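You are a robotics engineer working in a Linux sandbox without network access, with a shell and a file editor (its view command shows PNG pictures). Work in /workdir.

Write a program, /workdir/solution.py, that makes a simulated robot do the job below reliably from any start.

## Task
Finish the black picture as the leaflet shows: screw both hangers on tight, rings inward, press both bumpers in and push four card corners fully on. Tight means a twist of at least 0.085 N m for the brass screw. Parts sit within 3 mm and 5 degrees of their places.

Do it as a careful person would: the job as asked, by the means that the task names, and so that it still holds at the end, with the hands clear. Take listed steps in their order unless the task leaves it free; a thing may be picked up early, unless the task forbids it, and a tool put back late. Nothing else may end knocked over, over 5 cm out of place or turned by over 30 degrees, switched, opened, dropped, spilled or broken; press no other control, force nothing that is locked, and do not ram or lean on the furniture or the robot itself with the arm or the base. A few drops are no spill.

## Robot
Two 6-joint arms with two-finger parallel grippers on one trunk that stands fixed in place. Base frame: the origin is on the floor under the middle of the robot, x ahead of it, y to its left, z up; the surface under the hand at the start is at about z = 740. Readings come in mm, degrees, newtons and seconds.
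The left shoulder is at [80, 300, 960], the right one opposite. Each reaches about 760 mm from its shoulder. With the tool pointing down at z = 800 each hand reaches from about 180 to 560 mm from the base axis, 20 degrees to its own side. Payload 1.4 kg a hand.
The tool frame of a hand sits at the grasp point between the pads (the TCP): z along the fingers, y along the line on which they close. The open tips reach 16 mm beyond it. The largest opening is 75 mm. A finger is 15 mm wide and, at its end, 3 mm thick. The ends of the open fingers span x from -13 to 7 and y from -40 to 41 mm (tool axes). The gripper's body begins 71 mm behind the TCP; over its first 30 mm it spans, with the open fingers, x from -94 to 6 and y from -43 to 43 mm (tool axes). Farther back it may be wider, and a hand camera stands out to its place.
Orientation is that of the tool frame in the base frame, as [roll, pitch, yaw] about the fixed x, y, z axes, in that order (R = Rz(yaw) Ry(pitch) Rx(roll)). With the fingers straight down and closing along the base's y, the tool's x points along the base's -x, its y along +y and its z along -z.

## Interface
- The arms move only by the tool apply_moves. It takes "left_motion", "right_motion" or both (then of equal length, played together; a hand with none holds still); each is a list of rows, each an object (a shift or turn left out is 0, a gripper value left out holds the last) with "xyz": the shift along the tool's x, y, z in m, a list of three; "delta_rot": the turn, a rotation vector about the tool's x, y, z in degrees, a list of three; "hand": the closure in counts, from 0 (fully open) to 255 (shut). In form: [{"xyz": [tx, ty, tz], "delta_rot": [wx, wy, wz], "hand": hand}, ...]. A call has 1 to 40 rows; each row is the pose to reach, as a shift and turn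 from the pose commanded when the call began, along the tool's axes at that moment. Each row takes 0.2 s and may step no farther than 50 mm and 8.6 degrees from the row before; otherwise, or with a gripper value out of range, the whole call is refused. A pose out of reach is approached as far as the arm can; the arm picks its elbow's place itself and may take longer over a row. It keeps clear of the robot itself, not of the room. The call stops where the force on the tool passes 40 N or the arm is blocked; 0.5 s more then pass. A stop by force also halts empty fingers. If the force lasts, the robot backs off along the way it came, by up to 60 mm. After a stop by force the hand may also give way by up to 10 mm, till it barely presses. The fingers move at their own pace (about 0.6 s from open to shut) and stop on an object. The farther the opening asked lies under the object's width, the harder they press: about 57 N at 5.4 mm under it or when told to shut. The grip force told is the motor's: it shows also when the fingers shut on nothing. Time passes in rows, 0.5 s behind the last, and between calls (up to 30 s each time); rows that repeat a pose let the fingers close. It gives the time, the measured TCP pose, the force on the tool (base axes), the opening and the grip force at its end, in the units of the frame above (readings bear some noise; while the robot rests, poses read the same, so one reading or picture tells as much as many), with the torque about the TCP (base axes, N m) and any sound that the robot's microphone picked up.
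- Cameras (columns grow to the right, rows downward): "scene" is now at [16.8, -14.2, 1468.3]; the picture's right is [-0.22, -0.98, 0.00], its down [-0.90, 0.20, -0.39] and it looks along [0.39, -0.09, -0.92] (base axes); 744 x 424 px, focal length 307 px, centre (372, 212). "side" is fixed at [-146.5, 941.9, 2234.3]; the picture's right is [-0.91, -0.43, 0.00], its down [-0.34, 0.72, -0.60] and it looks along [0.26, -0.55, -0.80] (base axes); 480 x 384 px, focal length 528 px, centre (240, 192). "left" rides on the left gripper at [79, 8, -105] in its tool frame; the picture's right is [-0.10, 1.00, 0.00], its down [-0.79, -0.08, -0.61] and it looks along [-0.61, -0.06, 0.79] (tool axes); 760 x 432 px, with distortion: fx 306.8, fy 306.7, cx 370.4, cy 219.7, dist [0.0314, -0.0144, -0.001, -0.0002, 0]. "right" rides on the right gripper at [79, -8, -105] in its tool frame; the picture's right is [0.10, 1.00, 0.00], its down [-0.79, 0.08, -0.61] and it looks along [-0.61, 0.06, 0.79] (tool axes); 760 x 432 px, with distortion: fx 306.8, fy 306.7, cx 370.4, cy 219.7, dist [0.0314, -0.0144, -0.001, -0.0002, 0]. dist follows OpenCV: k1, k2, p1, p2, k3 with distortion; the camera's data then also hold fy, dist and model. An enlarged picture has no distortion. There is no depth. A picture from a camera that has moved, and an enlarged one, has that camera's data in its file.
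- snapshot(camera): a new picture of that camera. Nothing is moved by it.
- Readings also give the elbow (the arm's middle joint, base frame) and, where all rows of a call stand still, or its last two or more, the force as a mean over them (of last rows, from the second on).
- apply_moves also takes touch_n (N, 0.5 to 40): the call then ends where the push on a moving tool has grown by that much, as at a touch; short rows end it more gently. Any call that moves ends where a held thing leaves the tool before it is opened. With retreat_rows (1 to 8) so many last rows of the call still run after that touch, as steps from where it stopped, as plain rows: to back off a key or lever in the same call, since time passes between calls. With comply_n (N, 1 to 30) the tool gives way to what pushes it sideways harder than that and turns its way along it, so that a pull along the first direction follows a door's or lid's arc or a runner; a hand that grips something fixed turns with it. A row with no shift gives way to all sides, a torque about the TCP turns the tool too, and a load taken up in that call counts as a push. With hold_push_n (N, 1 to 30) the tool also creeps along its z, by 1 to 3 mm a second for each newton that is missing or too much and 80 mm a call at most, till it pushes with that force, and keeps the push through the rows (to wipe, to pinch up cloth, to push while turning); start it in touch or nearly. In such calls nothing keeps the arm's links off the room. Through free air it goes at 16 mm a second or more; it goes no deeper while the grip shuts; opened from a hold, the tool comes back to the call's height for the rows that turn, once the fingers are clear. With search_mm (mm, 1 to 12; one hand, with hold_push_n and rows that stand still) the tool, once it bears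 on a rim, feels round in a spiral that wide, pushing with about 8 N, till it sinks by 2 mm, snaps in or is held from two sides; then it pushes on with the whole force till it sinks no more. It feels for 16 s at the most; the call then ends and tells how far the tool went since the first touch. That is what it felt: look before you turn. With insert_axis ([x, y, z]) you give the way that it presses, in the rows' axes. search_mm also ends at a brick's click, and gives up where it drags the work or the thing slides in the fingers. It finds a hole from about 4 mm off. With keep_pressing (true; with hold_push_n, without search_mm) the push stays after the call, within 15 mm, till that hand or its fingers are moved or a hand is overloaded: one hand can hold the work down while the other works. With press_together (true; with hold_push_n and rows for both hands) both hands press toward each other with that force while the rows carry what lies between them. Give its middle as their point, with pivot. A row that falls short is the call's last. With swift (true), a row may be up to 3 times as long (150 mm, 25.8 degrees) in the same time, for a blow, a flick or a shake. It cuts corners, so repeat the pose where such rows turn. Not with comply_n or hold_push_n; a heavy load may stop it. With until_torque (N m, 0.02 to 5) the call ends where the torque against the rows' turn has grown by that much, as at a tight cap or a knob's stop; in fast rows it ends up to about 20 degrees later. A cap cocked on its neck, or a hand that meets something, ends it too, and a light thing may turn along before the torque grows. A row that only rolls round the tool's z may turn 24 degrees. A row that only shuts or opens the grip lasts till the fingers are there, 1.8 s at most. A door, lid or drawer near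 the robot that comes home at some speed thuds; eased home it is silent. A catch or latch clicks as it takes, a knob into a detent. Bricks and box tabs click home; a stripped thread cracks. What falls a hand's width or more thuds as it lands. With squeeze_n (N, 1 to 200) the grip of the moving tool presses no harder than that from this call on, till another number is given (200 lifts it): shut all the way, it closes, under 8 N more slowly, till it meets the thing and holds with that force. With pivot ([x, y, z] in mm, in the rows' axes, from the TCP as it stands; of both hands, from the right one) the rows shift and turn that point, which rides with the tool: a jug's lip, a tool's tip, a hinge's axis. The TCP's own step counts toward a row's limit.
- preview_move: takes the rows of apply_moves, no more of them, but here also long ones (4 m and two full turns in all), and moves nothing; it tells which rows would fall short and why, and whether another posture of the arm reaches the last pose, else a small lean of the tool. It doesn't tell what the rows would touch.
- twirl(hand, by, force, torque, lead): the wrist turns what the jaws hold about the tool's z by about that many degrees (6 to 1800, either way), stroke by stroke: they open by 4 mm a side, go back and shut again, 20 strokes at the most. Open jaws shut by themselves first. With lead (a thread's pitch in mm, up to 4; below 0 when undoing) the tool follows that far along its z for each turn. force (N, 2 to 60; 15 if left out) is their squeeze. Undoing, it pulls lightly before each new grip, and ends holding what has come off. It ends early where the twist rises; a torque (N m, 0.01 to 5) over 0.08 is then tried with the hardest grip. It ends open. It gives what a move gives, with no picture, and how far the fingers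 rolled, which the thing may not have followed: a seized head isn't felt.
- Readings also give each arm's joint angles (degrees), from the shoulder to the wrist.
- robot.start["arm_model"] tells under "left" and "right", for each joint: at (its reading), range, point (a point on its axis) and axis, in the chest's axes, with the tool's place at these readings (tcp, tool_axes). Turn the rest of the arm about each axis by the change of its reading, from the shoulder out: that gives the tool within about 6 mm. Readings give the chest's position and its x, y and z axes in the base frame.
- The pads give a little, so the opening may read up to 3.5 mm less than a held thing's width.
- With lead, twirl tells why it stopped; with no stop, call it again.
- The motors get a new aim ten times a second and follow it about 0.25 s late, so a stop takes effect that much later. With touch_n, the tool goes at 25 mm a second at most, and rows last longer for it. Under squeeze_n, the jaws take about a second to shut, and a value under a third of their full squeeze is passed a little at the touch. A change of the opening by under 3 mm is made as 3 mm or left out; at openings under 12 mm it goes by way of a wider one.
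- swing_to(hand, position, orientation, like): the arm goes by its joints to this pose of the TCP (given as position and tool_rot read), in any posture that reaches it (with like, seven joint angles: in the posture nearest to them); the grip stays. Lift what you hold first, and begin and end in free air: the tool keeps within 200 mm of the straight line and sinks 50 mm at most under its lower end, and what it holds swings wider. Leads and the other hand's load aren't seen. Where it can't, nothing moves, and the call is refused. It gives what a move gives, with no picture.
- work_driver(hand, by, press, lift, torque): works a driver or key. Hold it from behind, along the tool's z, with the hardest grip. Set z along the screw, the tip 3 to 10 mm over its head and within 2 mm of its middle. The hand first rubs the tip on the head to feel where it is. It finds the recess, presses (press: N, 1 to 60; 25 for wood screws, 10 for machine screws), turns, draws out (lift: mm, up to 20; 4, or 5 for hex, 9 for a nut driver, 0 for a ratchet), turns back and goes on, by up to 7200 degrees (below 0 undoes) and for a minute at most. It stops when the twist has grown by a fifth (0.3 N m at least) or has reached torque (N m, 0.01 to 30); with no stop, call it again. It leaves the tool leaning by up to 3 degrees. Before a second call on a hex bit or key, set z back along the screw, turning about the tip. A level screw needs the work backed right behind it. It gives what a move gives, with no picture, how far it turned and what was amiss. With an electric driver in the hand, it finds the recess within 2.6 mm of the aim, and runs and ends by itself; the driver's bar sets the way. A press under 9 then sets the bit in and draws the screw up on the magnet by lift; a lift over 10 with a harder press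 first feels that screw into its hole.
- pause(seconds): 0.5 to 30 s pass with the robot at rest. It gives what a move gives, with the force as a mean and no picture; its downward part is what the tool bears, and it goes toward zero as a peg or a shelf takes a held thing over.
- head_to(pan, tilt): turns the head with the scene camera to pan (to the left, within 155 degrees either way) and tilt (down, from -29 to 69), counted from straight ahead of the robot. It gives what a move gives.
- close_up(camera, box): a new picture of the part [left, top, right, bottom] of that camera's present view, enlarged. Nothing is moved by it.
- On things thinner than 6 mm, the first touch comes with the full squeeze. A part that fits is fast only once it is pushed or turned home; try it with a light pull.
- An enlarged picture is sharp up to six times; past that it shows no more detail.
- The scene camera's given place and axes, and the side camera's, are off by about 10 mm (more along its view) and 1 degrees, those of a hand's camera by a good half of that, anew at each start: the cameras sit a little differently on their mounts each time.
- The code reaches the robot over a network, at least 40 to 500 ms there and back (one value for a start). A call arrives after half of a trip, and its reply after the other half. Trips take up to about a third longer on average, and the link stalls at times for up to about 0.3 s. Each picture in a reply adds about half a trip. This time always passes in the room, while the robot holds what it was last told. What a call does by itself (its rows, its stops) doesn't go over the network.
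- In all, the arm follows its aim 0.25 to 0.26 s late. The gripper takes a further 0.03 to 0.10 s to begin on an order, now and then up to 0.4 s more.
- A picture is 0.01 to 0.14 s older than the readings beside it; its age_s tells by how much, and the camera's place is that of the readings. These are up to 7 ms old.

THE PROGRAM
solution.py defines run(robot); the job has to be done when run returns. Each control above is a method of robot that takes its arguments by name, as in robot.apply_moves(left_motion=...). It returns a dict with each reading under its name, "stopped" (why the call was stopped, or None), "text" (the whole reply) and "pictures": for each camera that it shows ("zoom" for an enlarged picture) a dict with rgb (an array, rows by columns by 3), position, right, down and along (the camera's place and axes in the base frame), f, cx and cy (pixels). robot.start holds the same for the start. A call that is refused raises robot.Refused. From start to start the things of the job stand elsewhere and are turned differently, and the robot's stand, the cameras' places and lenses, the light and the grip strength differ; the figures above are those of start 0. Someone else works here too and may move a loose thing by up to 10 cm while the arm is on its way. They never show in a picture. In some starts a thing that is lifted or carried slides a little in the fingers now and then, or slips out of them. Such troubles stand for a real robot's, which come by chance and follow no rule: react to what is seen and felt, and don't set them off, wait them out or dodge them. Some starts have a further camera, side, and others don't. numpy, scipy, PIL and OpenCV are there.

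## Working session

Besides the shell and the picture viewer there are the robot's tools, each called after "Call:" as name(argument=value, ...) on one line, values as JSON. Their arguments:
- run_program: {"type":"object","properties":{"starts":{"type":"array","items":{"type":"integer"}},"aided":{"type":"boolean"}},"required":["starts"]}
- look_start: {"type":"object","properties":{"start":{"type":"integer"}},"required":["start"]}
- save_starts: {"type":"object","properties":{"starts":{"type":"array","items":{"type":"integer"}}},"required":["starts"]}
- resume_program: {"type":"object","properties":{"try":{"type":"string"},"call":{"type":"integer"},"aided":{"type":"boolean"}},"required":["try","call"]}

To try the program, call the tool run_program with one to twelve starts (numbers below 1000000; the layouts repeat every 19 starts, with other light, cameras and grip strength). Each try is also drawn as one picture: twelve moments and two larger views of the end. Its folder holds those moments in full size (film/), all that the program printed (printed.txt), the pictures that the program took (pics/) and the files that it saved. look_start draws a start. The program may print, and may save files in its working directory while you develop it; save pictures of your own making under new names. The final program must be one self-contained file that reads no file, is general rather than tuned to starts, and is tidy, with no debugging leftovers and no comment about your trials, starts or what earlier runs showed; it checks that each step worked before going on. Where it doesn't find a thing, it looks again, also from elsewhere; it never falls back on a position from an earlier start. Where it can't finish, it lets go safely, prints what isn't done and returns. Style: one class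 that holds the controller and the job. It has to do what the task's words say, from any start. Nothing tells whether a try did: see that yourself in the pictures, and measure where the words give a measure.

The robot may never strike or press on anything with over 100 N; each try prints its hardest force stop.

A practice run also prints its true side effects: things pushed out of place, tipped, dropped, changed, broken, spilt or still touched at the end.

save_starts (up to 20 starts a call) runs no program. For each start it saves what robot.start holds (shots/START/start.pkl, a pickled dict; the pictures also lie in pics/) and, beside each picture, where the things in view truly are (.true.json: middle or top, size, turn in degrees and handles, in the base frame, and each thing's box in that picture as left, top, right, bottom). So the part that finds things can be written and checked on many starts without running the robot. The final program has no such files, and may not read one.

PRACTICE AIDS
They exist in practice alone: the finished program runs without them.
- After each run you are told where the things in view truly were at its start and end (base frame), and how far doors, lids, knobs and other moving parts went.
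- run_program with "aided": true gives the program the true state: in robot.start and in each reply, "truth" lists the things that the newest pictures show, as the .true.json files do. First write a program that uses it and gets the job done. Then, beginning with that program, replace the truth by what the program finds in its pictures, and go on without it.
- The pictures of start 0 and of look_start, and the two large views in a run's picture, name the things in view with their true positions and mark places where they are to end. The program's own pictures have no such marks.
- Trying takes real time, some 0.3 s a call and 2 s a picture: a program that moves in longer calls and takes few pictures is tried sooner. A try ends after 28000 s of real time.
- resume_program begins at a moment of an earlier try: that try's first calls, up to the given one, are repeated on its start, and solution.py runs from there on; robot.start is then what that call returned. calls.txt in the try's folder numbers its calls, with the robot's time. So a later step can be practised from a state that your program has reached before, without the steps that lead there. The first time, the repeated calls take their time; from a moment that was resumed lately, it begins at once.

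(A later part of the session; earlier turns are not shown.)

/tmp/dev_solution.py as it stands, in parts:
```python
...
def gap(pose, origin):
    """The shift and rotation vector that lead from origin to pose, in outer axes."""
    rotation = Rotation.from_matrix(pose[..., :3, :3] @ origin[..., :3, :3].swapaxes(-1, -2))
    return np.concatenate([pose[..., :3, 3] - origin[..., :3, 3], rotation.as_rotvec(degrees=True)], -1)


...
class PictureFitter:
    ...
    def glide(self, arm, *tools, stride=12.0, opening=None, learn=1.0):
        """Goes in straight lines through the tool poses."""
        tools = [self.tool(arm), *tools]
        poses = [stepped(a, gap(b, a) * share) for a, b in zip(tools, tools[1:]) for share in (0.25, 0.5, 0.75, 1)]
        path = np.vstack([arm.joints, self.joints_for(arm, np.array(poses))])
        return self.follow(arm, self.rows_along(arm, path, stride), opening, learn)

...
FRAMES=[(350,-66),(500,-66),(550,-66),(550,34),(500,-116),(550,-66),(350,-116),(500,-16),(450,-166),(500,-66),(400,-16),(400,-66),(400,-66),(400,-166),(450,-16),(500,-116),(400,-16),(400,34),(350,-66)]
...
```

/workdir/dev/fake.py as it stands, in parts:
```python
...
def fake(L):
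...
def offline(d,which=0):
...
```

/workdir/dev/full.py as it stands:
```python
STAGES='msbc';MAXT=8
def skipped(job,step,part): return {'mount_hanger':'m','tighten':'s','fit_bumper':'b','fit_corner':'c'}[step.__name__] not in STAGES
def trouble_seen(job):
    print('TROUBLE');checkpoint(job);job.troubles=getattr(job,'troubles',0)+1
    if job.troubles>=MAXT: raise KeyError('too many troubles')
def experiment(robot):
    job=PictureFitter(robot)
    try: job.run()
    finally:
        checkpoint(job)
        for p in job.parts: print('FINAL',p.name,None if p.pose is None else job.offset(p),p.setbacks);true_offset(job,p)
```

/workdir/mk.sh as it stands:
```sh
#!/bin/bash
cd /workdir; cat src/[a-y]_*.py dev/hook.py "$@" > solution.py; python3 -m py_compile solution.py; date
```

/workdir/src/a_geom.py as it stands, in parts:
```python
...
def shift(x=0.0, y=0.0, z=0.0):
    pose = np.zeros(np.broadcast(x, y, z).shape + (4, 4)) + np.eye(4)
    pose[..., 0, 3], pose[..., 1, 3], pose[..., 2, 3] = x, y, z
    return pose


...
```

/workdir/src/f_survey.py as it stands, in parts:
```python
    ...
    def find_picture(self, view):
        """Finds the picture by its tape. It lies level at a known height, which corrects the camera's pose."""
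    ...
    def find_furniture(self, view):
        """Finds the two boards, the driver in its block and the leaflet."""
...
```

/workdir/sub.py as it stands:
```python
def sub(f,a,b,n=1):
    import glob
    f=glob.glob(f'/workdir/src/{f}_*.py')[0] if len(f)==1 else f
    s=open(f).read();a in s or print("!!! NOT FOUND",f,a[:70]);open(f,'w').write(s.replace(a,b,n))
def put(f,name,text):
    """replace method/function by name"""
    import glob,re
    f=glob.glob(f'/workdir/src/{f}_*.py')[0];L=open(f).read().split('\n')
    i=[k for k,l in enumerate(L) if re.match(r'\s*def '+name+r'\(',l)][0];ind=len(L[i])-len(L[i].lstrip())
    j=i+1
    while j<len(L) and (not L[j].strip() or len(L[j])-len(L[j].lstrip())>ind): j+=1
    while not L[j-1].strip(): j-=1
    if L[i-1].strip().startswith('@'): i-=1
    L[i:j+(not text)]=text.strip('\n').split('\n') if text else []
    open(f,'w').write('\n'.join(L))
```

```bash
cd /workdir && cat src/j_driver.py src/f_survey.py && sed -n 103,160p src/h_handle.py
```

```text
    # ------------------------------------------------------------ the driver

    def driver_hold(self):
        """The arm, hold and tool pose with which the driver gets from its block to both screws."""
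        driver, choices = self.driver, []
        heads = np.array([self.picture @ shift(*hole, z) for hole in SCREW_HOLES for z in (0, 15)])
        for arm in self.arms:
            at_work = self.hold_ease(arm, driver, heads, DRIVER.holds, ROUND)[0].min(0)
            for hold, ease in zip(DRIVER.holds, at_work):
                for tool in driver.pose @ DRIVER.alike @ inverse(hold.grip) if ease > 0 else ():
                    way = np.array([tool, tool @ shift(z=-55), shift(z=85) @ tool])
                    at_block = self.ease(arm, way, FULL_OPENING, ('driver',)).min()
                    choices.append((min(ease, at_block) + 0.1 * (ease + at_block), arm, hold, tool))
        self.require(choices and max(choice[0] for choice in choices) > 0, 'no hold gets the driver to the screws')
        return max(choices, key=lambda choice: choice[0])

    def take_driver(self):
        """Draws the driver out of its block. Gives the arm that holds it."""
        if self.driver.pose is None and not self.find_driver(self.look()):
            self.driver.pose = None
            self.require(False, 'the driver is not found')
        driver = self.driver
        _, arm, hold, tool = self.driver_hold()
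        self.approach(arm, tool @ shift(z=np.array([-90.0, -75, -60, -52])), FULL_OPENING)
        doubt, seen = spread(6, 6, 3, 1, 1, 5), driver.pose
        for distance in (45, 0):
            view = self.look(arm)
            fit = align(view, DRIVER, seen, spread(5, 5, 3, 0.7, 0.7, 4), (10, 6, 3, 2))
            print('   driver', gap(fit.pose, seen), round(fit.score, 2), 'v', view.index, hold.pitch)  # DEV
            if fit.score < 0.5:
                self.lose(driver)
            seen, doubt = merge(seen, doubt, fit, view.pose[:3, 3])
            tool = self.tool_for(DRIVER, seen, hold.grip, tool)
            self.glide(arm, tool @ shift(z=-distance))
        self.settle(arm, tool, (0, 0, 0), 0.8, (1, 1, 1))
        self.set_jaws(arm, 0)
        self.send(arm, np.array([arm.aim] * 2))
        arm.held, arm.hold, arm.grip = driver, hold, inverse(self.tool(arm)) @ seen
        self.require(self.holding(arm), 'the fingers missed the driver')
        arm.weight = 3.0
        del self.boxes['driver']
        for height in (10, 40, 85):
            self.push(arm, shift(z=height) @ tool, arm.grip[:3, 3], (0, 0, 0))
        return arm

    def stow_driver(self, arm):
        """Puts the driver back into the hole in its block. A touch on the block tells how far off the tip was seen."""
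        home = self.driver.pose
        mouth = carry(home, BLOCK_HOLE.middle)
        self.approach(arm, shift(z=np.array([102.0, 94, 86])) @ home @ inverse(arm.grip))
        lookouts = self.find_tip(arm, BLOCK_HOLE, home)
        sight = lookouts[0].view.pose[:3, 3] - mouth if len(lookouts) == 1 else np.array([0, 0, 1.0])
        for step in np.vstack([np.zeros((2, 3)), circle(6, count=6)]):
            tool, tip = shift(*step) @ home @ inverse(arm.grip), arm.grip[:3, 3]
            self.glide(arm, shift(z=77) @ tool, shift(z=72) @ tool)
            self.settle(arm, shift(z=71) @ tool, tip, 1.2)
            self.glide(arm, shift(z=50) @ tool, stride=4, learn=0)
            where(self, arm, tool, tip, 'stow')  # DEV
            over = carry(self.tool(arm), tip)[2] - mouth[2]
            if over < -8:
                break
            arm.grip = inverse(self.tool(arm)) @ shift(*-sight * over / sight[2]) @ self.tool(arm) @ arm.grip
        else:
            self.glide(arm, shift(z=80) @ tool)
            self.require(False, "the hole in the driver's block is not found")
        self.glide(arm, shift(z=25) @ tool, shift(z=-1) @ tool, stride=10, learn=0)
        where(self, arm, tool, tip, 'stow')  # DEV
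        arm.held, arm.weight = None, 0.0
        self.push(arm, self.tool(arm), tip, (0, 0, 0))
        self.set_jaws(arm, FULL_OPENING)
        self.glide(arm, self.tool(arm) @ shift(z=-55), stride=16)
        self.set_box('driver', home, *DRIVER.room)

    def find_tip(self, arm, model, pose):
        """Corrects the driver's grip by where two cameras see its tip, against the round thing that it hangs over.

        Gives the cameras that stay on watch.
        """
        point, high = carry(pose, model.loops[0][0].mean(0)), self.tool(arm)
        doubt, sights, lookouts = spread(6, 6, 4), [], {}
        for looker in [None] + [self.other(arm)] * 3:
            if looker and not (len(sights) < 2 and self.glide(arm, high) and self.watch(looker, high @ arm.grip, point, sights)):
                break
            lookout = Record(looker=looker, model=model, pose=pose, point=point, tool=self.tool(arm),
                             view=self.look_at(looker, point + (0, 0, 16), 32))
            self.glide(arm, shift(z=0.6 * (point - (high @ arm.grip)[:3, 3])[2]) @ high)
            before, doubt = doubt, self.check_tip(arm, [lookout], doubt, 14, 1)
            if doubt is not before:
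                sights.append(unit(point - lookout.view.pose[:3, 3]))
                lookouts[looker is None] = lookout
        return list(lookouts.values())

    def check_tip(self, arm, lookouts, doubt, reach=4, lengthwise=10):
        """Turns the driver's grip till the tip is where the lookouts see it. Gives the doubt left about its place."""
        for lookout in lookouts:
            model, point, tool = lookout.model, lookout.point, self.tool(arm)
            view = self.look_at(lookout.looker, point + (0, 0, 16), 32)
            fit = self.refit(view, model, lookout.pose, 10, spread(3, 3, 3, 0.7, 0.7, 1))
            bits = shift(*carry(fit.pose @ inverse(lookout.pose), point) - point) @ np.array([lookout.tool, tool]) @ arm.grip
            area, error = find_moved([lookout.view, view], [[carry(bit, piece) for piece in BIT.pieces] for bit in bits],
                                     [carry(fit.pose, piece) for piece in model.pieces], carry(bits[1], (0, 0, 12)), reach)
            sight = unit(point - view.pose[:3, 3])
            level = unit(np.cross(sight, (0, 0, 1)))
            across = np.array([level / 0.25, np.cross(sight, level) / lengthwise])
            print('   tip', across @ error * (0.25, lengthwise), 'sight', sight, round(area), round(float(fit.score), 2), 'v', view.index)  # DEV
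            VIEWS[view.index]['fits'].append(('bit', inverse(view.pose) @ shift(*error) @ bits[1], area))  # DEV
            if area > 25 and fit.score * fit.seen > 0.42:
                doubt = inverse(inverse(doubt) + across.T @ across)
                step, lever = doubt @ across.T @ across @ error, tool[:3, :3] @ arm.grip[:3, 3]
                arm.grip = inverse(tool) @ stepped(tool @ arm.grip, np.r_[step, np.degrees(np.cross(lever, step)) / (lever @ lever)])
        return doubt

    def watch(self, arm, bit, point, sights):
        """Takes the hand's camera to where it sees the point under the bit, across the earlier lines of sight."""
        self.set_box('bit', bit, (-30, -30, 0), (30, 30, 230))
        joints, cameras = self.viewpoints(arm, point, (230.0, 280.0, 330.0, 400.0), 22, ('bit',))
        lines = np.linspace(point, cameras[:, :3, 3], 12, axis=1)
        centres, radii = self.spheres(self.other(arm), self.other(arm).joints)
        clear = (norm(lines[:, :, None] - centres) - radii).min((1, 2), initial=99) > 12
        ways = point - cameras[:, :3, 3]
        merit = (-norm(ways) / 500 - self.effort(arm, joints) / 400 + 0.3 * self.random.random(len(ways))
                 - 2 * ((unit(ways) @ np.reshape(sights or [(0, 0, 1)], (-1, 3)).T)**2).max(1))
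        arrived = any(self.travel(arm, goal, FULL_OPENING) for goal in joints[clear][np.argsort(-merit[clear])[:3]])
        del self.boxes['bit']
        return arrived

    def set_bit(self, arm, screw):
        """Sets the bit into the screw's recess under a light push."""
        screw.pose = self.picture @ shift(*screw.seat[:2, 3], (inverse(self.picture) @ screw.pose)[2, 3])
        hold = Record(grip=arm.grip, opening=arm.opening, worth=1, graze=0)
        bit = self.hold_ease(arm, self.driver, [screw.pose @ shift(z=16)], [hold], ROUND)[1][0, 0] @ arm.grip
        for _ in range(2):
            self.approach(arm, shift(z=np.array([40.0, 32, 24])) @ bit @ inverse(arm.grip))
            lookouts, trim = self.find_tip(arm, SCREW_HEAD, screw.pose), np.zeros(2)
            self.require(lookouts, 'the screw and the bit are not seen')
            for rehearsals in [(1, 1 / 2), (1 / 2,), (1 / 2,)]:
                for height, learn in [(5, learn) for learn in rehearsals] + [(-5.5, 0)]:
                    self.swoop(arm, shift(*trim) @ bit @ inverse(arm.grip), arm.grip[:3, 3], height, learn)
                    if learn < 1:
                        self.check_tip(arm, lookouts, spread(0.7, 0.7, 0.2))
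                    miss = (self.tool(arm) @ arm.grip - bit)[:3, 3]
                    print('   over' if learn else 'set', miss, 'trim', trim, '#', self.robot.n); learn < 1 and truth(self, 'shaft')  # DEV
                if norm(miss[:2]) < 1.5:
                    return
                trim = np.clip(trim - 0.4 * miss[:2], -2, 2)
        self.require(False, 'the bit does not find the recess')

    def drive(self, arm, screw):
        """Presses the driver into the screw, which starts it, till its clutch clicks."""
        self.set_bit(arm, screw)
        self.park(self.other(arm))
        tool, tip, force, sunk = self.tool(arm), arm.grip[:3, 3], 5, np.zeros(3)
        if screw.setbacks < 3 and not self.looks_straight(screw.hanger, 4):
            self.withdraw(arm, tool)
            self.require(False, 'the hanger has turned')
        for _ in range(30):
            self.push(arm, shift(z=sunk[2] - 1) @ tool, tip, (0, 0, -force), hold=6)
            before, sunk = sunk, carry(self.tool(arm), tip) - carry(tool, tip)
            screw.tight = 'click' in self.reply['text']
            if _ < 2 or screw.tight or _ % 6 == 5: where(self, arm, tool, tip, force); truth(self, 'shaft', *['brass'] * screw.tight)  # DEV
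            if screw.tight or not self.holding(arm) or norm(sunk[:2]) > 6 or sunk[2] < -SCREW_TRAVEL - 6:
                break
            force = min(force + 2 * (force < 10 or before[2] - sunk[2] < 0.5), 17)
        screw.pose = self.picture @ screw.seat @ shift(z=-SCREW_TRAVEL) if screw.tight else screw.pose
        self.require(self.holding(arm), 'the driver has left the hand')
        self.withdraw(arm, shift(*sunk * (0.5, 0.5, 1)) @ tool)
        truth(self, 'brass', 'hanger')  # DEV
        self.require(screw.tight, 'the driver did not click')

    def withdraw(self, arm, tool):
        """Takes the twist off the bit and lifts it out of the screw, seeing to it that the picture stays down."""
        tip = arm.grip[:3, 3]
        for untwist in (2, 5, 0, 8, -3, 12):
            slack = stepped(tool @ shift(*tip), (0, 0, 0, 0, 0, untwist)) @ shift(*-tip)
            self.push(arm, slack, tip, (0, 0, -0.5), hold=2)
            where(self, arm, tool, tip, f'untwist {untwist}'); truth(self, 'shaft')  # DEV
            for height in (12, 19, 26):
                self.push(arm, shift(z=height) @ slack, tip, (0, 0, 0), 4)
                where(self, arm, tool, tip, f'up {height}'); truth(self, 'shaft')  # DEV
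                if not self.track_picture(5):
                    break
            else:
                return
        self.require(False, 'the bit sticks in the screw')

    # ------------------------------------------------------------ the table

    def survey(self):
        """Finds the picture and the large things round it with the scene camera."""
        self.set_box('unknown', np.eye(4), (100, -1500, 0), (1500, 1500, TABLE_Z + 245))
        for arm in self.arms:
            self.park(arm)
        del self.boxes['unknown']
        for pan, tilt in ((-6, 60), (-6, 52), (15, 55), (-25, 55)):
            self.take_in(self.robot.head_to(pan=pan, tilt=tilt))
            self.scene_pose = None
            view = self.look()
            self.scene_pose = view.pose
            if self.find_picture(view) and self.find_furniture(view):
                return True
        return False

    def find_picture(self, view):
        """Finds the picture by its tape. It lies level at a known height, which corrects the camera's pose."""
        plan, places = plan_view(view, PICTURE_Z, (50, -700), (1000, 700), 4)
        score, pose = match_pattern(tints(blur(plan, 0.8))[1], places, PICTURE_PATTERN, range(0, 360, 4))
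        if score < 0.7:
            return False
        pose = align(view, PICTURE, pose, spread(10, 10, 20, 2, 2, 4), (5, 3, 2)).pose
        near = self.look(None, carry(pose, 1.15 * PICTURE.points))
        fit = align(near, PICTURE, pose, spread(5, 5, 10, 1, 1, 1), (6, 3, 2))
        fit.pose = align(near, TAPED_PICTURE, fit.pose, spread(5, 5, 10, 1, 1, 1), (3, 2, 2)).pose
        self.place_picture(fit.pose)
        self.scene_pose = view.pose = self.picture @ inverse(fit.pose) @ view.pose
        self.set_box('table', shift(z=TABLE_Z), (0, -1500, -60), (1500, 1500, 0))
        return fit.score > 0.6

    def place_picture(self, pose):
        """Notes where the picture is; what is on it has gone with it."""
        pose = shift(*pose[:2, 3], PICTURE_Z) @ turn('z', heading(pose))
        for part in self.parts:
            if part.pose is not None and self.box_distance(self.boxes['picture'], part.pose[:3, 3]) < 20:
                part.pose = pose @ inverse(self.picture) @ part.pose
        self.picture = pose
        self.set_box('picture', pose, (*-PICTURE_HALF, -PICTURE_THICKNESS), (*PICTURE_HALF, 0))
        self.set_box('cradle', pose, CRADLE.points.min(0), CRADLE.points.max(0))
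        self.set_box('cradle across', pose, (-22, -114, -84), (22, 114, -10))

    def track_picture(self, reach):
        """Finds the picture again, within reach of where it was. Tells whether it is seen to lie level."""
        view = self.mask_room(self.look(None, carry(self.picture, (1.1 + reach / 100) * PICTURE.points)))
        starts = [self.picture]
        if reach > 10:
            starts += [pose for _, pose in search(view, PICTURE, self.picture @ turn('z', np.arange(-40.0, 41, 2)), reach, 2.0)]
        else:
            self.mask_parts(view)
        fit = max((align(view, PICTURE, start, spread(4, 4, 0.02, 0.02, 0.02, 2), (10, 6, 3, 2)) for start in starts),
                  key=lambda fit: fit.score)
        tilt = norm(gap(align(view, PICTURE, fit.pose, spread(2, 2, 3, 2, 2, 1), (12, 8, 5, 3, 2)).pose, fit.pose)[3:5])
        print('   track', gap(fit.pose, self.picture), round(fit.score, 2) * (tilt < 0.5), round(fit.seen, 2), 'tilt', round(tilt, 2), 'v', view.index)  # DEV
        level = fit.score > 0.5 and tilt < 1
        if level and fit.seen > 0.25:
            self.place_picture(fit.pose)
        return level

    @staticmethod
    def match(view, model, poses, reach, grain):
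        """The best fit of a large upright thing near the poses."""
        fits = [align(view, model, pose, spread(8, 8, 2, 0.3, 0.3, 4), (4, 3, 2))
                for _, pose in search(view, model, poses, reach, grain, 3)]
        return max(fits, key=lambda fit: fit.score)

    def find_board(self, view, model, evidence, places):
        """The best fit of a board where the plan view speaks for it or, failing that, where its edges do."""
        length, width, _ = model.points.max(0)
        _, pose = match_pattern(evidence, places, [(-length, length, width, 1)], heading(self.picture) + np.arange(-30, 31, 3))
        fits = []
        for reach in (0, 40, 150):
            turns = turn('z', np.arange(-reach // 6, reach // 6 + 1, 2.0))
            rough = self.match(view, model, pose @ turns, reach, 2.5).pose if reach else pose
            near = self.look(None, carry(rough, 1.15 * model.points))
            hide(near, [self.box_corners(SHELF)])
            fits += [align(near, model, start, spread(3, 3, 0.5, 0.2, 0.2, 1), (8, 6, 4, 2))
                     for start in shift(*brick((-7, 0, 7), (-7, 0, 7), (0,)).T) @ rough]
            fit = max(fits, key=lambda fit: fit.score * (1 + fit.seen))
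            print('   board', round(fit.score, 2), round(fit.seen, 2), fit.pose[2, 3].round(1), gap(fit.pose, pose))  # DEV
            if fit.score > 0.55:
                break
        self.set_box(model.name, fit.pose, (-length - 1, -width - 1, TABLE_Z - BOARD_Z), (length + 1, width + 1, 0))
        return fit

    def find_furniture(self, view):
        """Finds the two boards, the driver in its block and the leaflet."""
        plan, places = plan_view(view, BOARD_Z, self.picture[:2, 3] - (330, 620), self.picture[:2, 3] + (330, 620), 4)
        along, across, _ = np.moveaxis(np.abs(carry(inverse(self.picture), places)), -1, 0)
        red, yellow = tints(blur(plan, 0.8))
        beside = (across > 150) & (along < 180)
        table = beside & (red <= np.percentile(red[beside], 25))
        red, yellow = red - np.median(red[table]), yellow - np.median(yellow[table])
        wood = beside * np.clip(red / 0.15, 0, 1) * np.clip(yellow / 0.15, 0, 1) * (red < 0.7)
        grey = beside * np.clip(red / 0.08, 0, 1) * np.clip(-yellow / 0.08, 0, 1)
        fits = [self.find_board(view, PARTS_BOARD, wood, places), self.find_board(view, CORNER_BOARD, grey, places)]
        self.boards = [fit.pose for fit in fits]
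        self.set_box('rack', self.boards[0], (-21, -94, 0), (9, 79, 6))
        self.set_box('fence', self.picture, (-600, -900, -200), (800, -590, 800))
        fit = self.match(view, LEAFLET, self.picture @ shift(240, 0, TABLE_Z - PICTURE_Z)
                         @ turn('z', np.arange(-24.0, 25, 2)), 130, 4.0)
        self.set_box('leaflet', fit.pose @ LEAFLET_LEAN, (-4, -220, 0), (60, 220, 308))
        self.leaflet = fit  # DEV
        return min(fit.score for fit in fits) > 0.45 and self.find_driver(view)

    def find_driver(self, view):
        red, yellow = tints(blur(view.image, 0.8))
        for patch in patches((red > 0.55) & (yellow > 0.7), 3, 100):
            middle = on_level(view, patch.mean(0), BOARD_Z + 175)[0]
            if norm(middle[:2] - self.boards[0][:2, 3]) < 220:
                break
        else:
            return False
        pose = shift(*middle[:2], self.boards[0][2, 3] + 6) @ turn('z', heading(self.boards[0]))
        near = self.look(None, carry(pose, brick((-50, 50), (-70, 70), (0, 225))))
        self.driver = self.match(near, DRIVER, pose @ turn('z', np.arange(-40.0, 41, 5)), 40, 1.2)
        self.driver.name, self.driver.model = 'driver', DRIVER
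        pose = shift(*self.driver.pose[:2, 3], self.boards[0][2, 3]) @ turn('z', heading(self.boards[0]))
        self.block = self.match(near, BLOCK, pose @ turn('z', np.arange(-15.0, 16, 3)), 25, 1.2)
        self.set_box('block', self.block.pose, BLOCK.points.min(0), BLOCK.points.max(0))
        self.set_box('driver', self.driver.pose, *DRIVER.room)
        return self.driver.score > 0.3

    def close_in(self, move, part):
        """Takes the open fingers round the part, placing it anew from three views on the way.

        Gives the tool's pose, or None where the part turns out to lie otherwise than the move was planned for.
        """
        arm, hold, tool, model = move.arm, move.hold, move.tools[0], part.model
        opening = hold.opening
        self.approach(arm, [tool @ shift(-25, 0, -70), shift(z=45) @ self.backed(tool, 25),
                            self.backed(tool, 45), self.backed(tool, 25)], max(opening, 40))
        view = self.mask_parts(self.look_at(arm, carry(part.pose, model.middle), model.radius + 14), part)
        fit = self.identify(view, model, project(view, carry(part.pose, model.middle)), part.pose)
        print('   first', part.name, gap(fit.pose, part.pose) if fit.score else '', round(fit.score, 2), 'v', view.index)  # DEV
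        if fit.score < 0.42:
            self.lose(part)
        part.pose, doubt = merge(fit.pose, spread(6, 6, 2, 1.5, 1.5, 10), fit, view.pose[:3, 3], 0.1)
        for distance, reach in ((12, 4), (0, 2)):
            tool = self.tool_for(model, part.pose, hold.grip, tool)
            change = gap(tool, move.tools[0]) / (5, 5, 5, 10, 10, 10)
            if distance and norm(change) > 1:
                if self.ease(arm, shift(z=hold.graze) @ tool[None], opening, (part.name,))[0] < 0.6 * move.merit:
                    return None
            self.require(self.limit_margin(self.joints_for(arm, tool)) > 0.7, f'the {model.name} is out of reach')
            self.glide(arm, self.backed(tool, 2 * distance + 3), self.backed(tool, distance), stride=8 + distance, opening=opening)
            fit = self.see_part(arm, part, part.pose, reach, spread(4, 4, 2, 1.5, 1.5, 8))
            if distance and fit.score < 0.4:
                self.lose(part)
            if fit.score > 0.35:
                part.pose, doubt = merge(part.pose, doubt + spread(0.2, 0.2, 0.2, 0.1, 0.1, 0.1), fit, fit.eye, 0.1)
        return self.tool_for(model, part.pose, hold.grip, tool)

    def pinch(self, arm, part, hold, tool):
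        """Shuts the fingers on the part, with the tool at this pose, and lifts it. A pose that fails is shunned later."""
        n = self.robot.n  # DEV
        error = self.settle(arm, tool, (0, 0, 11), 0.8, (1, 0.7, 1))
        if error > 2:
            print('   again', round(error, 2))  # DEV
            self.glide(arm, self.backed(tool, 12))
            self.settle(arm, self.backed(tool, 10), (0, 0, 11), 1)
            self.glide(arm, tool, stride=3, learn=0)
            error = self.settle(arm, tool, (0, 0, 11), 0.8, (1, 0.7, 1))
        self.snags.append(tool)
        self.require(error < np.clip(0.25 * hold.width, 2, 2 + self.setbacks), f'the fingers do not get to the {part.model.name}')
        self.set_jaws(arm, 0, hold.squeeze)
        arm.held, arm.hold, arm.source = part, hold, tool
        arm.grip = inverse(self.tool(arm)) @ tool @ hold.grip
        arm.grip = shift(y=-carry(arm.grip @ inverse(hold.grip), (0, 0, 10))[1]) @ arm.grip
        print('   pinch', round(error, 2), self.robot.n - n, 'w', arm.opening, gap(arm.grip, hold.grip))  # DEV
        self.require(self.holding(arm), f'the fingers missed the {part.model.name}')
        self.glide(arm, shift(z=5) @ tool, self.backed(tool, 25))
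        self.see_held(arm)
        self.snags.pop()

    def hover(self, move):
        """Carries the part to just over where the move puts it."""
        arm = move.arm
        tool = self.tool_for(arm.held.model, move.poses[1], arm.grip, move.tools[1])
        self.approach(arm, [self.backed(tool, 25), self.backed(tool, 35), self.backed(move.tools[1], 25)])
        self.see_held(arm)
```

```bash
cd /workdir && python3 - <<'E'
exec(open('/workdir/sub.py').read())
sub('j',"self.glide(arm, shift(z=50) @ tool, stride=4, learn=0)","self.glide(arm, shift(z=49) @ tool, stride=4, learn=0)")
sub('j',"if over < -8:","if over < -7:")
sub('j',"shift(*-sight * over / sight[2])","shift(*-sight * max(over, -2) / sight[2])")
E
cat dev/hook.py | head -80; grep -n "BLOCK_HOLE" src/b_shapes.py src/a_geom.py; ls dev; cat ov lg
```

```text
import sys, time, pickle, traceback
np.set_printoptions(precision=2, suppress=True, linewidth=220)
class Spy:
    def __init__(s, robot):
        s._r = robot; s.start = robot.start; s.Refused = robot.Refused; s.n = 0; s.truth = {}; s.clock = robot.start.get('clock', 0); s.things = robot.start.get('truth', [])
    def __getattr__(s, name):
        f = getattr(s._r, name)
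        def g(**k):
            r = f(**k); s.n += 1; s.clock = r.get('clock', s.clock)
            if r.get('truth'): s.things = r['truth']
            if name not in ('snapshot', 'close_up'):
                for l in r['text'].split('\n'):
                    if 'stops so far' not in l and not l.startswith(('left_', 'right_', 'clock', 'chest', 'head', 'left joints', 'right joints')): print(f'   >> #{s.n}', l[:260])
            return r
        return g
VIEWS = []
_look = PictureFitter.look
def look(self, arm=None, points=None):
    v = _look(self, arm, points); v.index = len(VIEWS)
    VIEWS.append(dict(call=self.robot.n, arm=arm and arm.name, pose=v.pose.copy(), tool=self.tool(arm) if arm else None, opening=arm and arm.opening, by=sys._getframe(1).f_code.co_name, fits=[]))
    return v
PictureFitter.look = look
MOVES = []
_send = PictureFitter.send
def send(self, arm, aims, *a, **k):
    j0, a0 = arm.joints, arm.aim; r = _send(self, arm, aims, *a, **k)
    MOVES.append(dict(call=self.robot.n, side=arm.side, j0=j0, a0=a0, aims=aims, j1=arm.joints, raw=self.reply.get(arm.name + '_joint angles'), by=sys._getframe(2).f_code.co_name)); return r
PictureFitter.send = send
def state(job):
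    return {k: v for k, v in job.__dict__.items() if k not in ('robot', 'reply')}
def checkpoint(job, tag=''):
    pickle.dump(state(job), open(f'state_{job.robot.n}.pkl', 'wb')); print(f'== checkpoint {tag} call {job.robot.n} t={job.robot.clock}')
def tell(job, *names):
    for t in job.robot.things:
        if any(n in t['name'] for n in names): print('   truth', t['name'], t['centre'], t.get('yaw'), t.get('tilt'), t.get('now', ''), t.get('axis', ''))
def run(robot):
    out = sys.stdout; sys.stdout = open('out.txt', 'w', buffering=1); t0 = time.time()
    spy = Spy(robot)
    try: experiment(spy)
    except Exception: traceback.print_exc(file=sys.stdout); print('EXC', file=out)
    print('wall', time.time() - t0, 'cpu', time.process_time(), 'views', len(VIEWS))
    pickle.dump(VIEWS, open('views.pkl', 'wb')); pickle.dump(MOVES, open('moves.pkl', 'wb'))
def draw(view, items, name=None, scale=1, crop=False):
    im=cv2.resize(np.clip(view.image,0,255).astype(np.uint8),None,fx=scale,fy=scale,interpolation=cv2.INTER_CUBIC)
    for model,pose in items:
        pts,n,_=outline(view,model,pose)
        for u in (project(view,carry(pose,pts))+.5)*scale-.5:
            if abs(u).max()<1e4: cv2.circle(im,(int(u[0]*16),int(u[1]*16)),12,(255,0,255),-1,cv2.LINE_AA,4)
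    if name: cv2.imwrite(name,im[:,:,::-1])
    return im
_align = align
def align(view, model, *a, **k):
    f = _align(view, model, *a, **k)
    if getattr(view, 'index', 1e9) < len(VIEWS): VIEWS[view.index]['fits'].append((model.name, inverse(view.pose) @ f.pose, f.score))
    return f
def resume(robot, path, call=None):
    job = PictureFitter.__new__(PictureFitter); job.robot = robot
    job.__dict__.update(pickle.load(open('/workdir/runs/' + path, 'rb')))
    M = {m.name: m for m in globals().values() if isinstance(m, Record) and hasattr(m, 'pieces')}
    for p in job.parts + [job.driver]:
        if hasattr(p, 'model'): p.model = M[p.model.name]
    for a in job.arms: a.__dict__.setdefault('weight', 0)
    job.__dict__.setdefault('random',np.random.default_rng(0))
    robot.n = call or int(path.split('_')[-1][:-4])
    job.take_in(robot.pause(seconds=0.5))
    return job
def report(job,arm):
    print(arm.name,'faults',arm.faults,'stiction',arm.stiction)
    for s in arm.sightings: print('   ',s.joints,gap(job.tool(arm,s.joints,None,s.slack)@job.camera(arm)@s.seen,s.place))
    if arm.finger_sighting: print('   fingers',gap(job.camera(arm)@arm.finger_sighting.seen,np.eye(4)))
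KINDS={'corner protector':CORNER,'strap hanger':HANGER,'brass screw':SCREW,'wall bumper':BUMPER}
FRAMES=[(350,-66),(500,-66),(550,-66),(550,34),(500,-116),(550,-66),(350,-116),(500,-16),(450,-166),(500,-66),(400,-16),(400,-66),(400,-66),(400,-166),(450,-16),(500,-116),(400,-16),(400,34),(350,-66)]
def true_parts(job,layout,things=None):
    import glob,json
    G=job.picture@inverse(shift(*FRAMES[layout],824));job.gauge=G
    T=things or {(t['name'],tuple(t['centre'])):t for f in glob.glob(f'/workdir/shots/{layout}/pics/*.true.json') for t in json.load(open(f))['things']}.values()
    job.parts=[]
    for t in sorted(T,key=lambda t:(t['name'],t['centre'])):
src/b_shapes.py:156:BLOCK_HOLE = shape('hole', [], 1, [(circle(5, z=64), -1)])
base0.py
base1.py
cal_004_start0.pkl
cal_004_start18.pkl
cal_004_start19.pkl
cams5.pkl
cover.py
crop.py
e1.py
e10.py
e11.py
e12.py
e13.py
e14.py
e15.py
e16.py
e17.py
e18.py
e19.py
e2.py
e20.py
e21.py
e22.py
e23.py
e24.py
e25.py
e26.py
e3.py
e4.py
e5.py
e6.py
e7.py
e8.py
e9.py
e_noise.py
fake.py
full.py
hook.py
kin0.py
lib.py
off.py
surv.py
t1.py
t10.py
t11.py
t12.py
t13.py
t14.py
t15.py
t16.py
t17.py
t18.py
t19.py
t2.py
t20.py
t21.py
t22.py
t23.py
t24.py
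t25.py
t26.py
t27.py
t28.py
t29.py
t3.py
t30.py
t31.py
t32.py
t33.py
t34.py
t35.py
t36.py
t37.py
t38.py
t39.py
t4.py
t40.py
t41.py
t42.py
t43.py
t44.py
t45.py
t46.py
t47.py
t5.py
t50.py
t51.py
t52.py
t53.py
t54.py
t55.py
t56.py
t57.py
t58.py
t6.py
t60.py
t61.py
t62.py
t63.py
t64.py
t65.py
t66.py
t67.py
t68.py
t69.py
t7.py
t8.py
t9.py
t_b18.py
t_c91.py
t_reach.py
t_tip.py
x.py
#!/bin/bash
for d in runs/$1_*; do echo "--- $d"; grep -nE "^[a-z ]+: |finished|^wall|Error|Not done|Nothing" $d/out.txt | cut -c1-120; grep -A1 "^FINAL" $d/out.txt | paste - - | awk '{gsub(/ +/," ");print}' | python3 -c "
import sys,re,numpy as np
for l in sys.stdin:
    v=[np.array(x.split(),float) for x in re.findall(r'\[([^\]]*)\]',l)]
    y=re.findall(r'yaw (\S+)',l)
    if len(v)<1 or np.linalg.norm(v[-1][:3])>2 or np.linalg.norm(v[0][:3])>2 or np.linalg.norm(v[0][3:])>2.5 or (y and ('hanger' in l or 'corner' in l) and abs((float(y[0])+45)%90-45)>2.5): print('  ',l.strip())
"; done
#!/usr/bin/env python3
# lg run from to [all]
import sys,re
L=open(f'/workdir/runs/{sys.argv[1]}/out.txt').read().split('\n');a=int(sys.argv[2]) if len(sys.argv)>2 else 1;b=int(sys.argv[3]) if len(sys.argv)>3 else len(L)
for n,l in list(enumerate(L,1))[a-1:b]:
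    w=l.split()
    if not w or w[0] in ('==','TROUBLE') or 'stops so far' in l: continue
    if 'all' not in sys.argv:
        if w[0] in('spot','board') or w[0] in ('File','FINAL') or w[0][0] in '~^': continue
        if w[0] in ('see','held','review','track','picture','hole','first','driver','pinch') and ']' in l:
            g=[abs(float(x)) for x in l[l.index('[')+1:l.index(']')].split()];r=l[l.index(']')+1:].split()
            if max(g[:3])<(8 if w[0]=='first' else 3.5) and max(g[3:])<6 and (not r or float(r[0])>.48) and 'SLID' not in l: continue
    l=re.sub(r'\[([^\]]*)\]',lambda m:'['+' '.join(f'{float(x):.1f}'.replace('.0','').replace('-0 ','0 ') if abs(float(x))>=.05 else '0' for x in m[1].replace(',',' ').split())+']' if re.fullmatch(r'[-\d\s.,e+]*',m[1]) else m[0],l)
    print((f'{n}:' if w[0] in('STEP','move') else '')+re.sub(r'(\d\.\d\d)\d+',r'\1',' '.join(l.split()))[:190])
```

```bash
cd /workdir && cat src/l_whole.py && sed -n 1,25p src/e_look.py
```

```text
    # ------------------------------------------------------------ the whole job

    def review(self, part, guess=None):
        """Checks with the scene camera that the part is where it is taken or guessed to be, and places it anew."""
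        if self.hangs(part):
            return self.check_seat(part)
        model, pose = part.model, part.pose if guess is None else guess
        middle, poses = carry(pose, model.middle), [pose]
        view = self.mask_parts(self.mask_room(self.look_at(None, middle, model.radius + 10)), part)
        if model is SCREW and norm((pose - self.picture @ part.seat)[:2, 3]) < 2.5:
            model, poses = SCREW_HEAD, self.picture @ part.seat @ shift(z=-np.linspace(0, SCREW_TRAVEL, 7))
        reach, turns = (0.4 * model.radius, np.arange(-30.0, 31, 6)) if len(poses) == 1 else (0.8, (0.0,))
        fit = max((self.refit(view, model, start, reach, ON_LEVEL, turns) for start in poses),
                  key=lambda fit: fit.score - 0.1 * norm((fit.pose - poses[0])[:2, 3]))
        print('   review', part.name, gap(fit.pose, pose), round(fit.score, 2), round(fit.seen, 2), 'v', view.index)  # DEV
        if fit.seen > 0.45:
            part.pose, part.hint = fit.pose if fit.score > 0.5 else None, middle

    def put_back(self, arm):
        """Empties the hand: what it holds goes back to where it came from, unless it may be in its hole."""
        part = arm.held
        if not self.holding(arm):
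            part.pose, part.hint, arm.held, arm.weight = None, self.tool(arm)[:3, 3], None, 0.0
            self.set_jaws(arm, arm.hold.width + 12)
            return
        if part is self.driver:
            self.stow_driver(arm)
            return
        pose, seat = self.tool(arm) @ arm.grip, self.picture @ part.seat
        away = (pose - seat)[:3, 3]
        if part.model is CORNER and norm(away) < 60 and away[2] < 15:
            way = unit(pose[:3, 2] * (1, 1, 0))
            self.glide(arm, shift(*way * max(0, (carry(seat, CORNER_TIP) - pose[:3, 3]) @ way + 8)) @ self.tool(arm), stride=4)
        if part.model is CORNER or norm(away[:2]) > 3 or away[2] > 3:
            if norm((arm.source - self.tool(arm))[:3, 3]) > 15:
                self.approach(arm, [self.backed(arm.source, 25), self.backed(arm.source, 40)])
                self.swoop(arm, arm.source, arm.grip[:3, 3], 7, 1)
            self.glide(arm, shift(z=0.5) @ arm.source, stride=3, learn=0)
        self.let_go(arm, None)

    def recover(self):
        """Puts back what is held, clears the view and finds again what the hands were near."""
        hands = np.array([self.tool(arm)[:3, 3] for arm in self.arms])
        for arm in self.arms:
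            if arm.held:
                self.put_back(arm)
        for arm in self.arms:
            if not self.park(arm):
                self.glide(arm, self.backed(self.tool(arm), 30))
                self.park(arm)
        self.require(self.track_picture(5) or self.track_picture(120), 'the picture is not seen to lie level')
        for part in self.parts:
            seat = carry(self.picture @ part.seat, part.model.middle)
            if part.pose is not None and not part.tight and norm(hands - part.pose[:3, 3]).min() < 110:
                self.review(part)
            if part.model is CORNER and (part.pose is None or part.pose[2, 3] < PICTURE_Z - 30 and norm(hands - seat).min() < 110):
                self.check_seat(part)
            elif part.pose is None and norm(part.hint - seat) < 35:
                self.review(part, self.picture @ part.seat)
        if any(part.pose is None for part in self.parts):
            for place in self.litter()[:3]:
                self.examine(place, self.parts, 0.17 + 0.1 * min(self.let_down_at(place), 1))
        for part in self.parts:
            if part.pose is None and self.let_down_at(part.hint):
                self.examine(part.hint, [part], 0.15)
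        lost = [part for part in self.parts if part.pose is None]
        for group in ([part for part in lost if (part.model is CORNER) == large] for large in (False, True)):
            if group:
                self.scan(group, by_hand=True)

    def give_up(self, arm):
        """Lowers what the hand holds till it bears on something, and lets it go."""
        tool = self.tool(arm)
        drop = carry(tool @ arm.grip, arm.held.model.few)[:, 2].min() - TABLE_Z
        way = self.joints_for(arm, shift(z=np.linspace(0, -drop, 9)) @ tool)
        self.send(arm, self.rows_along(arm, way, 5), touch_n=3)
        self.let_go(arm, None)

    def attempt(self, step, part, tries=6):
        """Does the step, over again if it goes wrong."""
        for _ in range(tries):
            try:
                if self.upset or part.pose is None:
                    self.recover()
                self.upset, self.setbacks = False, part.setbacks
                print('STEP', step.__name__, part.name, '#', self.robot.n, self.robot.clock)  # DEV
                return step(part)
            except Exception as trouble:
                print(f'{part.name}: {trouble}')
                if not isinstance(trouble, RuntimeError): traceback.print_exc(file=sys.stdout)  # DEV
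                trouble_seen(self)  # DEV
                self.upset = True
                part.setbacks += 1

    def list_parts(self):
        """The parts that the leaflet asks for, each with its seat in the picture's axes."""
        seats = [(HANGER, shift(*hole) @ turn('z', -90 * np.sign(hole[1]))) for hole in SCREW_HOLES]
        seats += [(SCREW, shift(*hole, -1)) for hole in SCREW_HOLES] + [(BUMPER, shift(*hole, -6)) for hole in BUMPER_HOLES]
        seats += [(CORNER, corner_seat(quadrant)) for quadrant in sorted(QUADRANTS, reverse=True)]
        for model, seat in seats:
            row = ('upper ' if seat[0, 3] > 0 else 'lower ') * (model is CORNER)
            self.parts.append(Record(name=f'{row}{"left" if seat[1, 3] > 0 else "right"} {model.name}', model=model, seat=seat,
                                     pose=None, hint=self.boards[model is CORNER][:3, 3], setbacks=0, relays=0, tight=False))
        for hanger, screw in zip(self.kind(HANGER), self.kind(SCREW)):
            screw.hanger = hanger

    def kind(self, *models):
        return [part for part in self.parts if part.model in models]

    def done(self, part):
        return part.tight if part.model in (SCREW, BUMPER) else self.sits(part, 3, 5)

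    def clear_view(self):
        for arm in self.arms:
            self.require(not arm.held and self.park(arm), 'the hands are not clear')

    def inspect(self, part):
        """Looks at the fitted part once more, with the hands clear."""
        self.clear_view()
        self.track_picture(5)
        self.review(part)

    def prepare(self):
        """Finds everything, learns the arms' faults and gets the picture within reach."""
        self.require(self.survey(), 'the picture, the boards and the driver are not all found')
        self.list_parts()
        self.scan(self.kind(HANGER, SCREW, BUMPER))
        self.scan(self.kind(CORNER))
        for arm in self.arms[::-1]:
            self.require(self.calibrate(arm), f"the {arm.name} hand's camera does not find the picture")
        checkpoint(self)  # DEV
        self.attempt(self.draw_picture, Record(name='cradle', model=CRADLE, pose=self.picture, setbacks=0), 3)
        for arm in self.arms:
            self.park(arm)
        self.bare = self.back_shades()[0]

    def run(self):
        try:
            self.prepare()
        except (RuntimeError, self.robot.Refused) as trouble:
            print(f'Nothing is done: {trouble}.')
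            return
        for _ in range(2):
            for step, model in ((self.mount_hanger, SCREW), (self.tighten, SCREW),
                                (self.fit_bumper, BUMPER), (self.fit_corner, CORNER)):
                for part in self.kind(model):
                    if skipped(self, step, part): continue  # DEV
                    if not self.done(part):
                        self.attempt(step, part)
                self.upset = self.upset or any(arm.held for arm in self.arms)
            for part in self.kind(HANGER, CORNER):
                self.attempt(self.inspect, part, 2)
            undone = [part.name for part in self.parts if not self.done(part)]
            undone += [f'putting back the {arm.held.name}' for arm in self.arms if arm.held]
            if not undone:
                print('The picture is finished.')
                return
            if STAGES != 'msbc': break  # DEV
        for arm in self.arms:
            if arm.held:
                self.give_up(arm)
            self.park(arm)
        print('Not done:', ', '.join(undone))
    # ------------------------------------------------------------ cameras

    def look(self, arm=None, points=None):
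        """A view from the hand's camera or, with no arm, the scene camera; enlarged round the points."""
        name = arm.name if arm else 'scene'
        pose = self.tool(arm) @ self.camera(arm) if arm else self.scene_pose
        if points is None:
            picture = self.lenses[name] = self.robot.snapshot(camera=name)['pictures'][name]
        else:
            whole = view_of(self.lenses[name], pose)
            pixels, size = project(whole, points), np.array(whole.image.shape[1::-1])
            pixels = np.clip(pixels, 0, size)
            half = size / 2 * np.clip((np.ptp(pixels, axis=0) / size).max(), 1 / 6, 0.95)
            centre = np.clip((pixels.min(0) + pixels.max(0)) / 2, half, size - half)
            box = np.rint(np.r_[centre - half, centre + half]).astype(int).tolist()
            picture = self.robot.close_up(camera=name, box=box)['pictures']['zoom']
        view = view_of(picture, self.given_pose(picture) if pose is None else pose)
        if arm:
            fingers = [(FINGER + (0, arm.opening / 2, 0)) * (1, sign, 1) for sign in (1, -1)]
            hide(view, [carry(self.tool(arm), piece) for piece in fingers + [PALM]], 2 if arm.finger_sighting else 12)
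        return view

    def look_at(self, arm, point, reach):
        return self.look(arm, point + reach * np.vstack([np.eye(3), -np.eye(3), 0.58 * brick(*[(-1, 1)] * 3)]))
```

```bash
cd /workdir && cat > dev/t_board.py <<'E'
exec(open('dev/fake.py').read())
for d in sys.argv[1:]:
    job,get=offline(d,0)
    i=0
    v=get(0);print(d,v.info['by'],[get(k).info['by'] for k in range(8)])
    v.pose=get(2).pose
    old=[b.copy() for b in job.boards]
    job.picture=shift(*FRAMES[int(d.split('start')[1])%19],824)
    def look(arm=None,points=None):
        w=get(0);w.pose=v.pose;return w
    job.look=look
    t=time.time();job.find_picture(v)
    print(job.find_furniture(v),time.time()-t)
    for a,b in zip(old,job.boards): print('  vs old',gap(a,b))
E
python3 dev/t_board.py 052_start132 052_start114 052_start116 052_start117
```

```text
052_start132 survey ['survey', 'find_picture', 'find_board', 'find_board', 'find_driver', 'scan', 'scan', 'scan']
   board 0.71 0.76 750.9 [ 1.12 -2.28 -0.06  0.02 -0.01 -0.17]
   board 0.91 1.0 750.8 [ 1.19 -0.61 -0.2  -0.05  0.04 -0.44]
True 0.6018989086151123
  vs old [-39.71  -0.05  -0.45   0.06   0.05   0.05]
  vs old [-0.45  0.47 -1.48 -0.23 -0.19 -0.18]
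052_start114 survey ['survey', 'find_picture', 'find_board', 'find_board', 'find_driver', 'scan', 'scan', 'scan']
   board 0.79 1.0 750.9 [ 3.62 -1.64 -0.11  0.05  0.   -0.19]
   board 0.9 0.82 750.9 [-0.71 -0.81 -0.06 -0.04 -0.01  1.14]
True 0.5141699314117432
  vs old [ 0.62 -0.86 -0.4   0.03  0.02  0.22]
  vs old [-0.12 -0.49 -0.49  0.16 -0.03  0.31]
052_start116 survey ['survey', 'find_picture', 'find_board', 'find_board', 'find_driver', 'scan', 'scan', 'scan']
   board 0.78 1.0 750.9 [ 3.91  0.12 -0.07  0.01 -0.01 -0.65]
   board 0.91 1.0 750.9 [ 0.36  2.61 -0.12 -0.04  0.07  0.29]
True 0.6454167366027832
  vs old [-0.92 -0.18 -0.45  0.07  0.04 -0.39]
  vs old [-0.18 -1.45 -0.65 -0.01 -0.09  0.22]
052_start117 survey ['survey', 'find_picture', 'find_board', 'find_board', 'find_driver', 'scan', 'scan', 'scan']
   board 0.77 1.0 751.1 [ 3.54 -2.1   0.05  0.    0.04 -0.08]
   board 0.94 1.0 750.9 [ 2.52  3.05 -0.11 -0.02  0.06 -0.9 ]
True 0.5937821865081787
  vs old [ 0.73 -0.34 -0.53  0.07 -0.01  0.06]
  vs old [-0.13 -0.41 -0.36  0.07 -0.05 -0.14]
```

```bash
cd /workdir && echo "STAGES='msbc';MAXT=12" > /tmp/st.py; ./mk.sh dev/full.py /tmp/st.py; nproc; sed -n 80,200p dev/hook.py
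```

```text
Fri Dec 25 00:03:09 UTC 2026
2
    for t in sorted(T,key=lambda t:(t['name'],t['centre'])):
        if t['name'] in KINDS:
            m=KINDS[t['name']];R=turn('z',t['yaw'])@turn('y',0 if m is CORNER else t['tilt'])
            p=shift(*t['centre'])@R@shift(*{'corner':(0,0,-3.5),'hanger':(-10,0,-11.3),'screw':(0,0,-8),'bumper':(0,0,-7.8)}[m.name])
            job.parts.append(Record(name=f'{m.name} {sum(q.model is m for q in job.parts)}',model=m,pose=G@p,done=False,setbacks=0,relays=0))
    return {p.name:p for p in job.parts}
def truth(job,*names):
    F=(inverse(job.gauge)@job.picture)[:3,3]
    for t in job.robot.things:
        if any(n in t['name'] for n in names) and norm(t['centre'][:2]-F[:2])<190: print('   TRUTH',t['name'][-12:],t['centre']-F,t.get('yaw'),t.get('tilt'),t.get('now',''),t.get('axis',''),t['pivot']-F if 'pivot' in t else '')
NAMES={v.name:k for k,v in KINDS.items()}
MID={'corner':(0,0,3.5),'hanger':(10,0,11.3),'screw':(0,0,8),'bumper':(0,0,7.8)}
def frame_of(job):
    t=[t for t in job.robot.things if 'black picture' in t['name']]
    if t: job.F=shift(*t[0]['centre'][:2],824)@turn('z',(t[0]['yaw']+45)%90-45)
    return getattr(job,'F',None)
def true_offset(job,part):
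    if not job.robot.things: return
    F=frame_of(job);goal=carry(part.seat,MID[part.model.name]);T=[t for t in job.robot.things if t['name']==NAMES[part.model.name]]
    if T and F is not None:
        t=min(T,key=lambda t:norm(carry(inverse(F),t['centre'])-goal));print('      TRUE',carry(inverse(F),t['centre'])-goal,'yaw',t['yaw'],'tilt',t['tilt']);return 1
def truth(job,*names):
    F=frame_of(job)
    for t in job.robot.things:
        if F is not None and any(n in t['name'] for n in names) and norm(t['centre'][:2]-F[:2,3])<190: print('      TRUTH',t['name'][-12:],carry(inverse(F),t.get('pivot',t['centre'])),t.get('yaw'),t.get('tilt'),t.get('now',''),t.get('axis',''))
def where(job,arm,T,pt,tag=''):
    print('  ',tag,'err',gap(job.tool(arm)@shift(*pt),T@shift(*pt)),'F',arm.force,'w',arm.opening,'#',job.robot.n)
```

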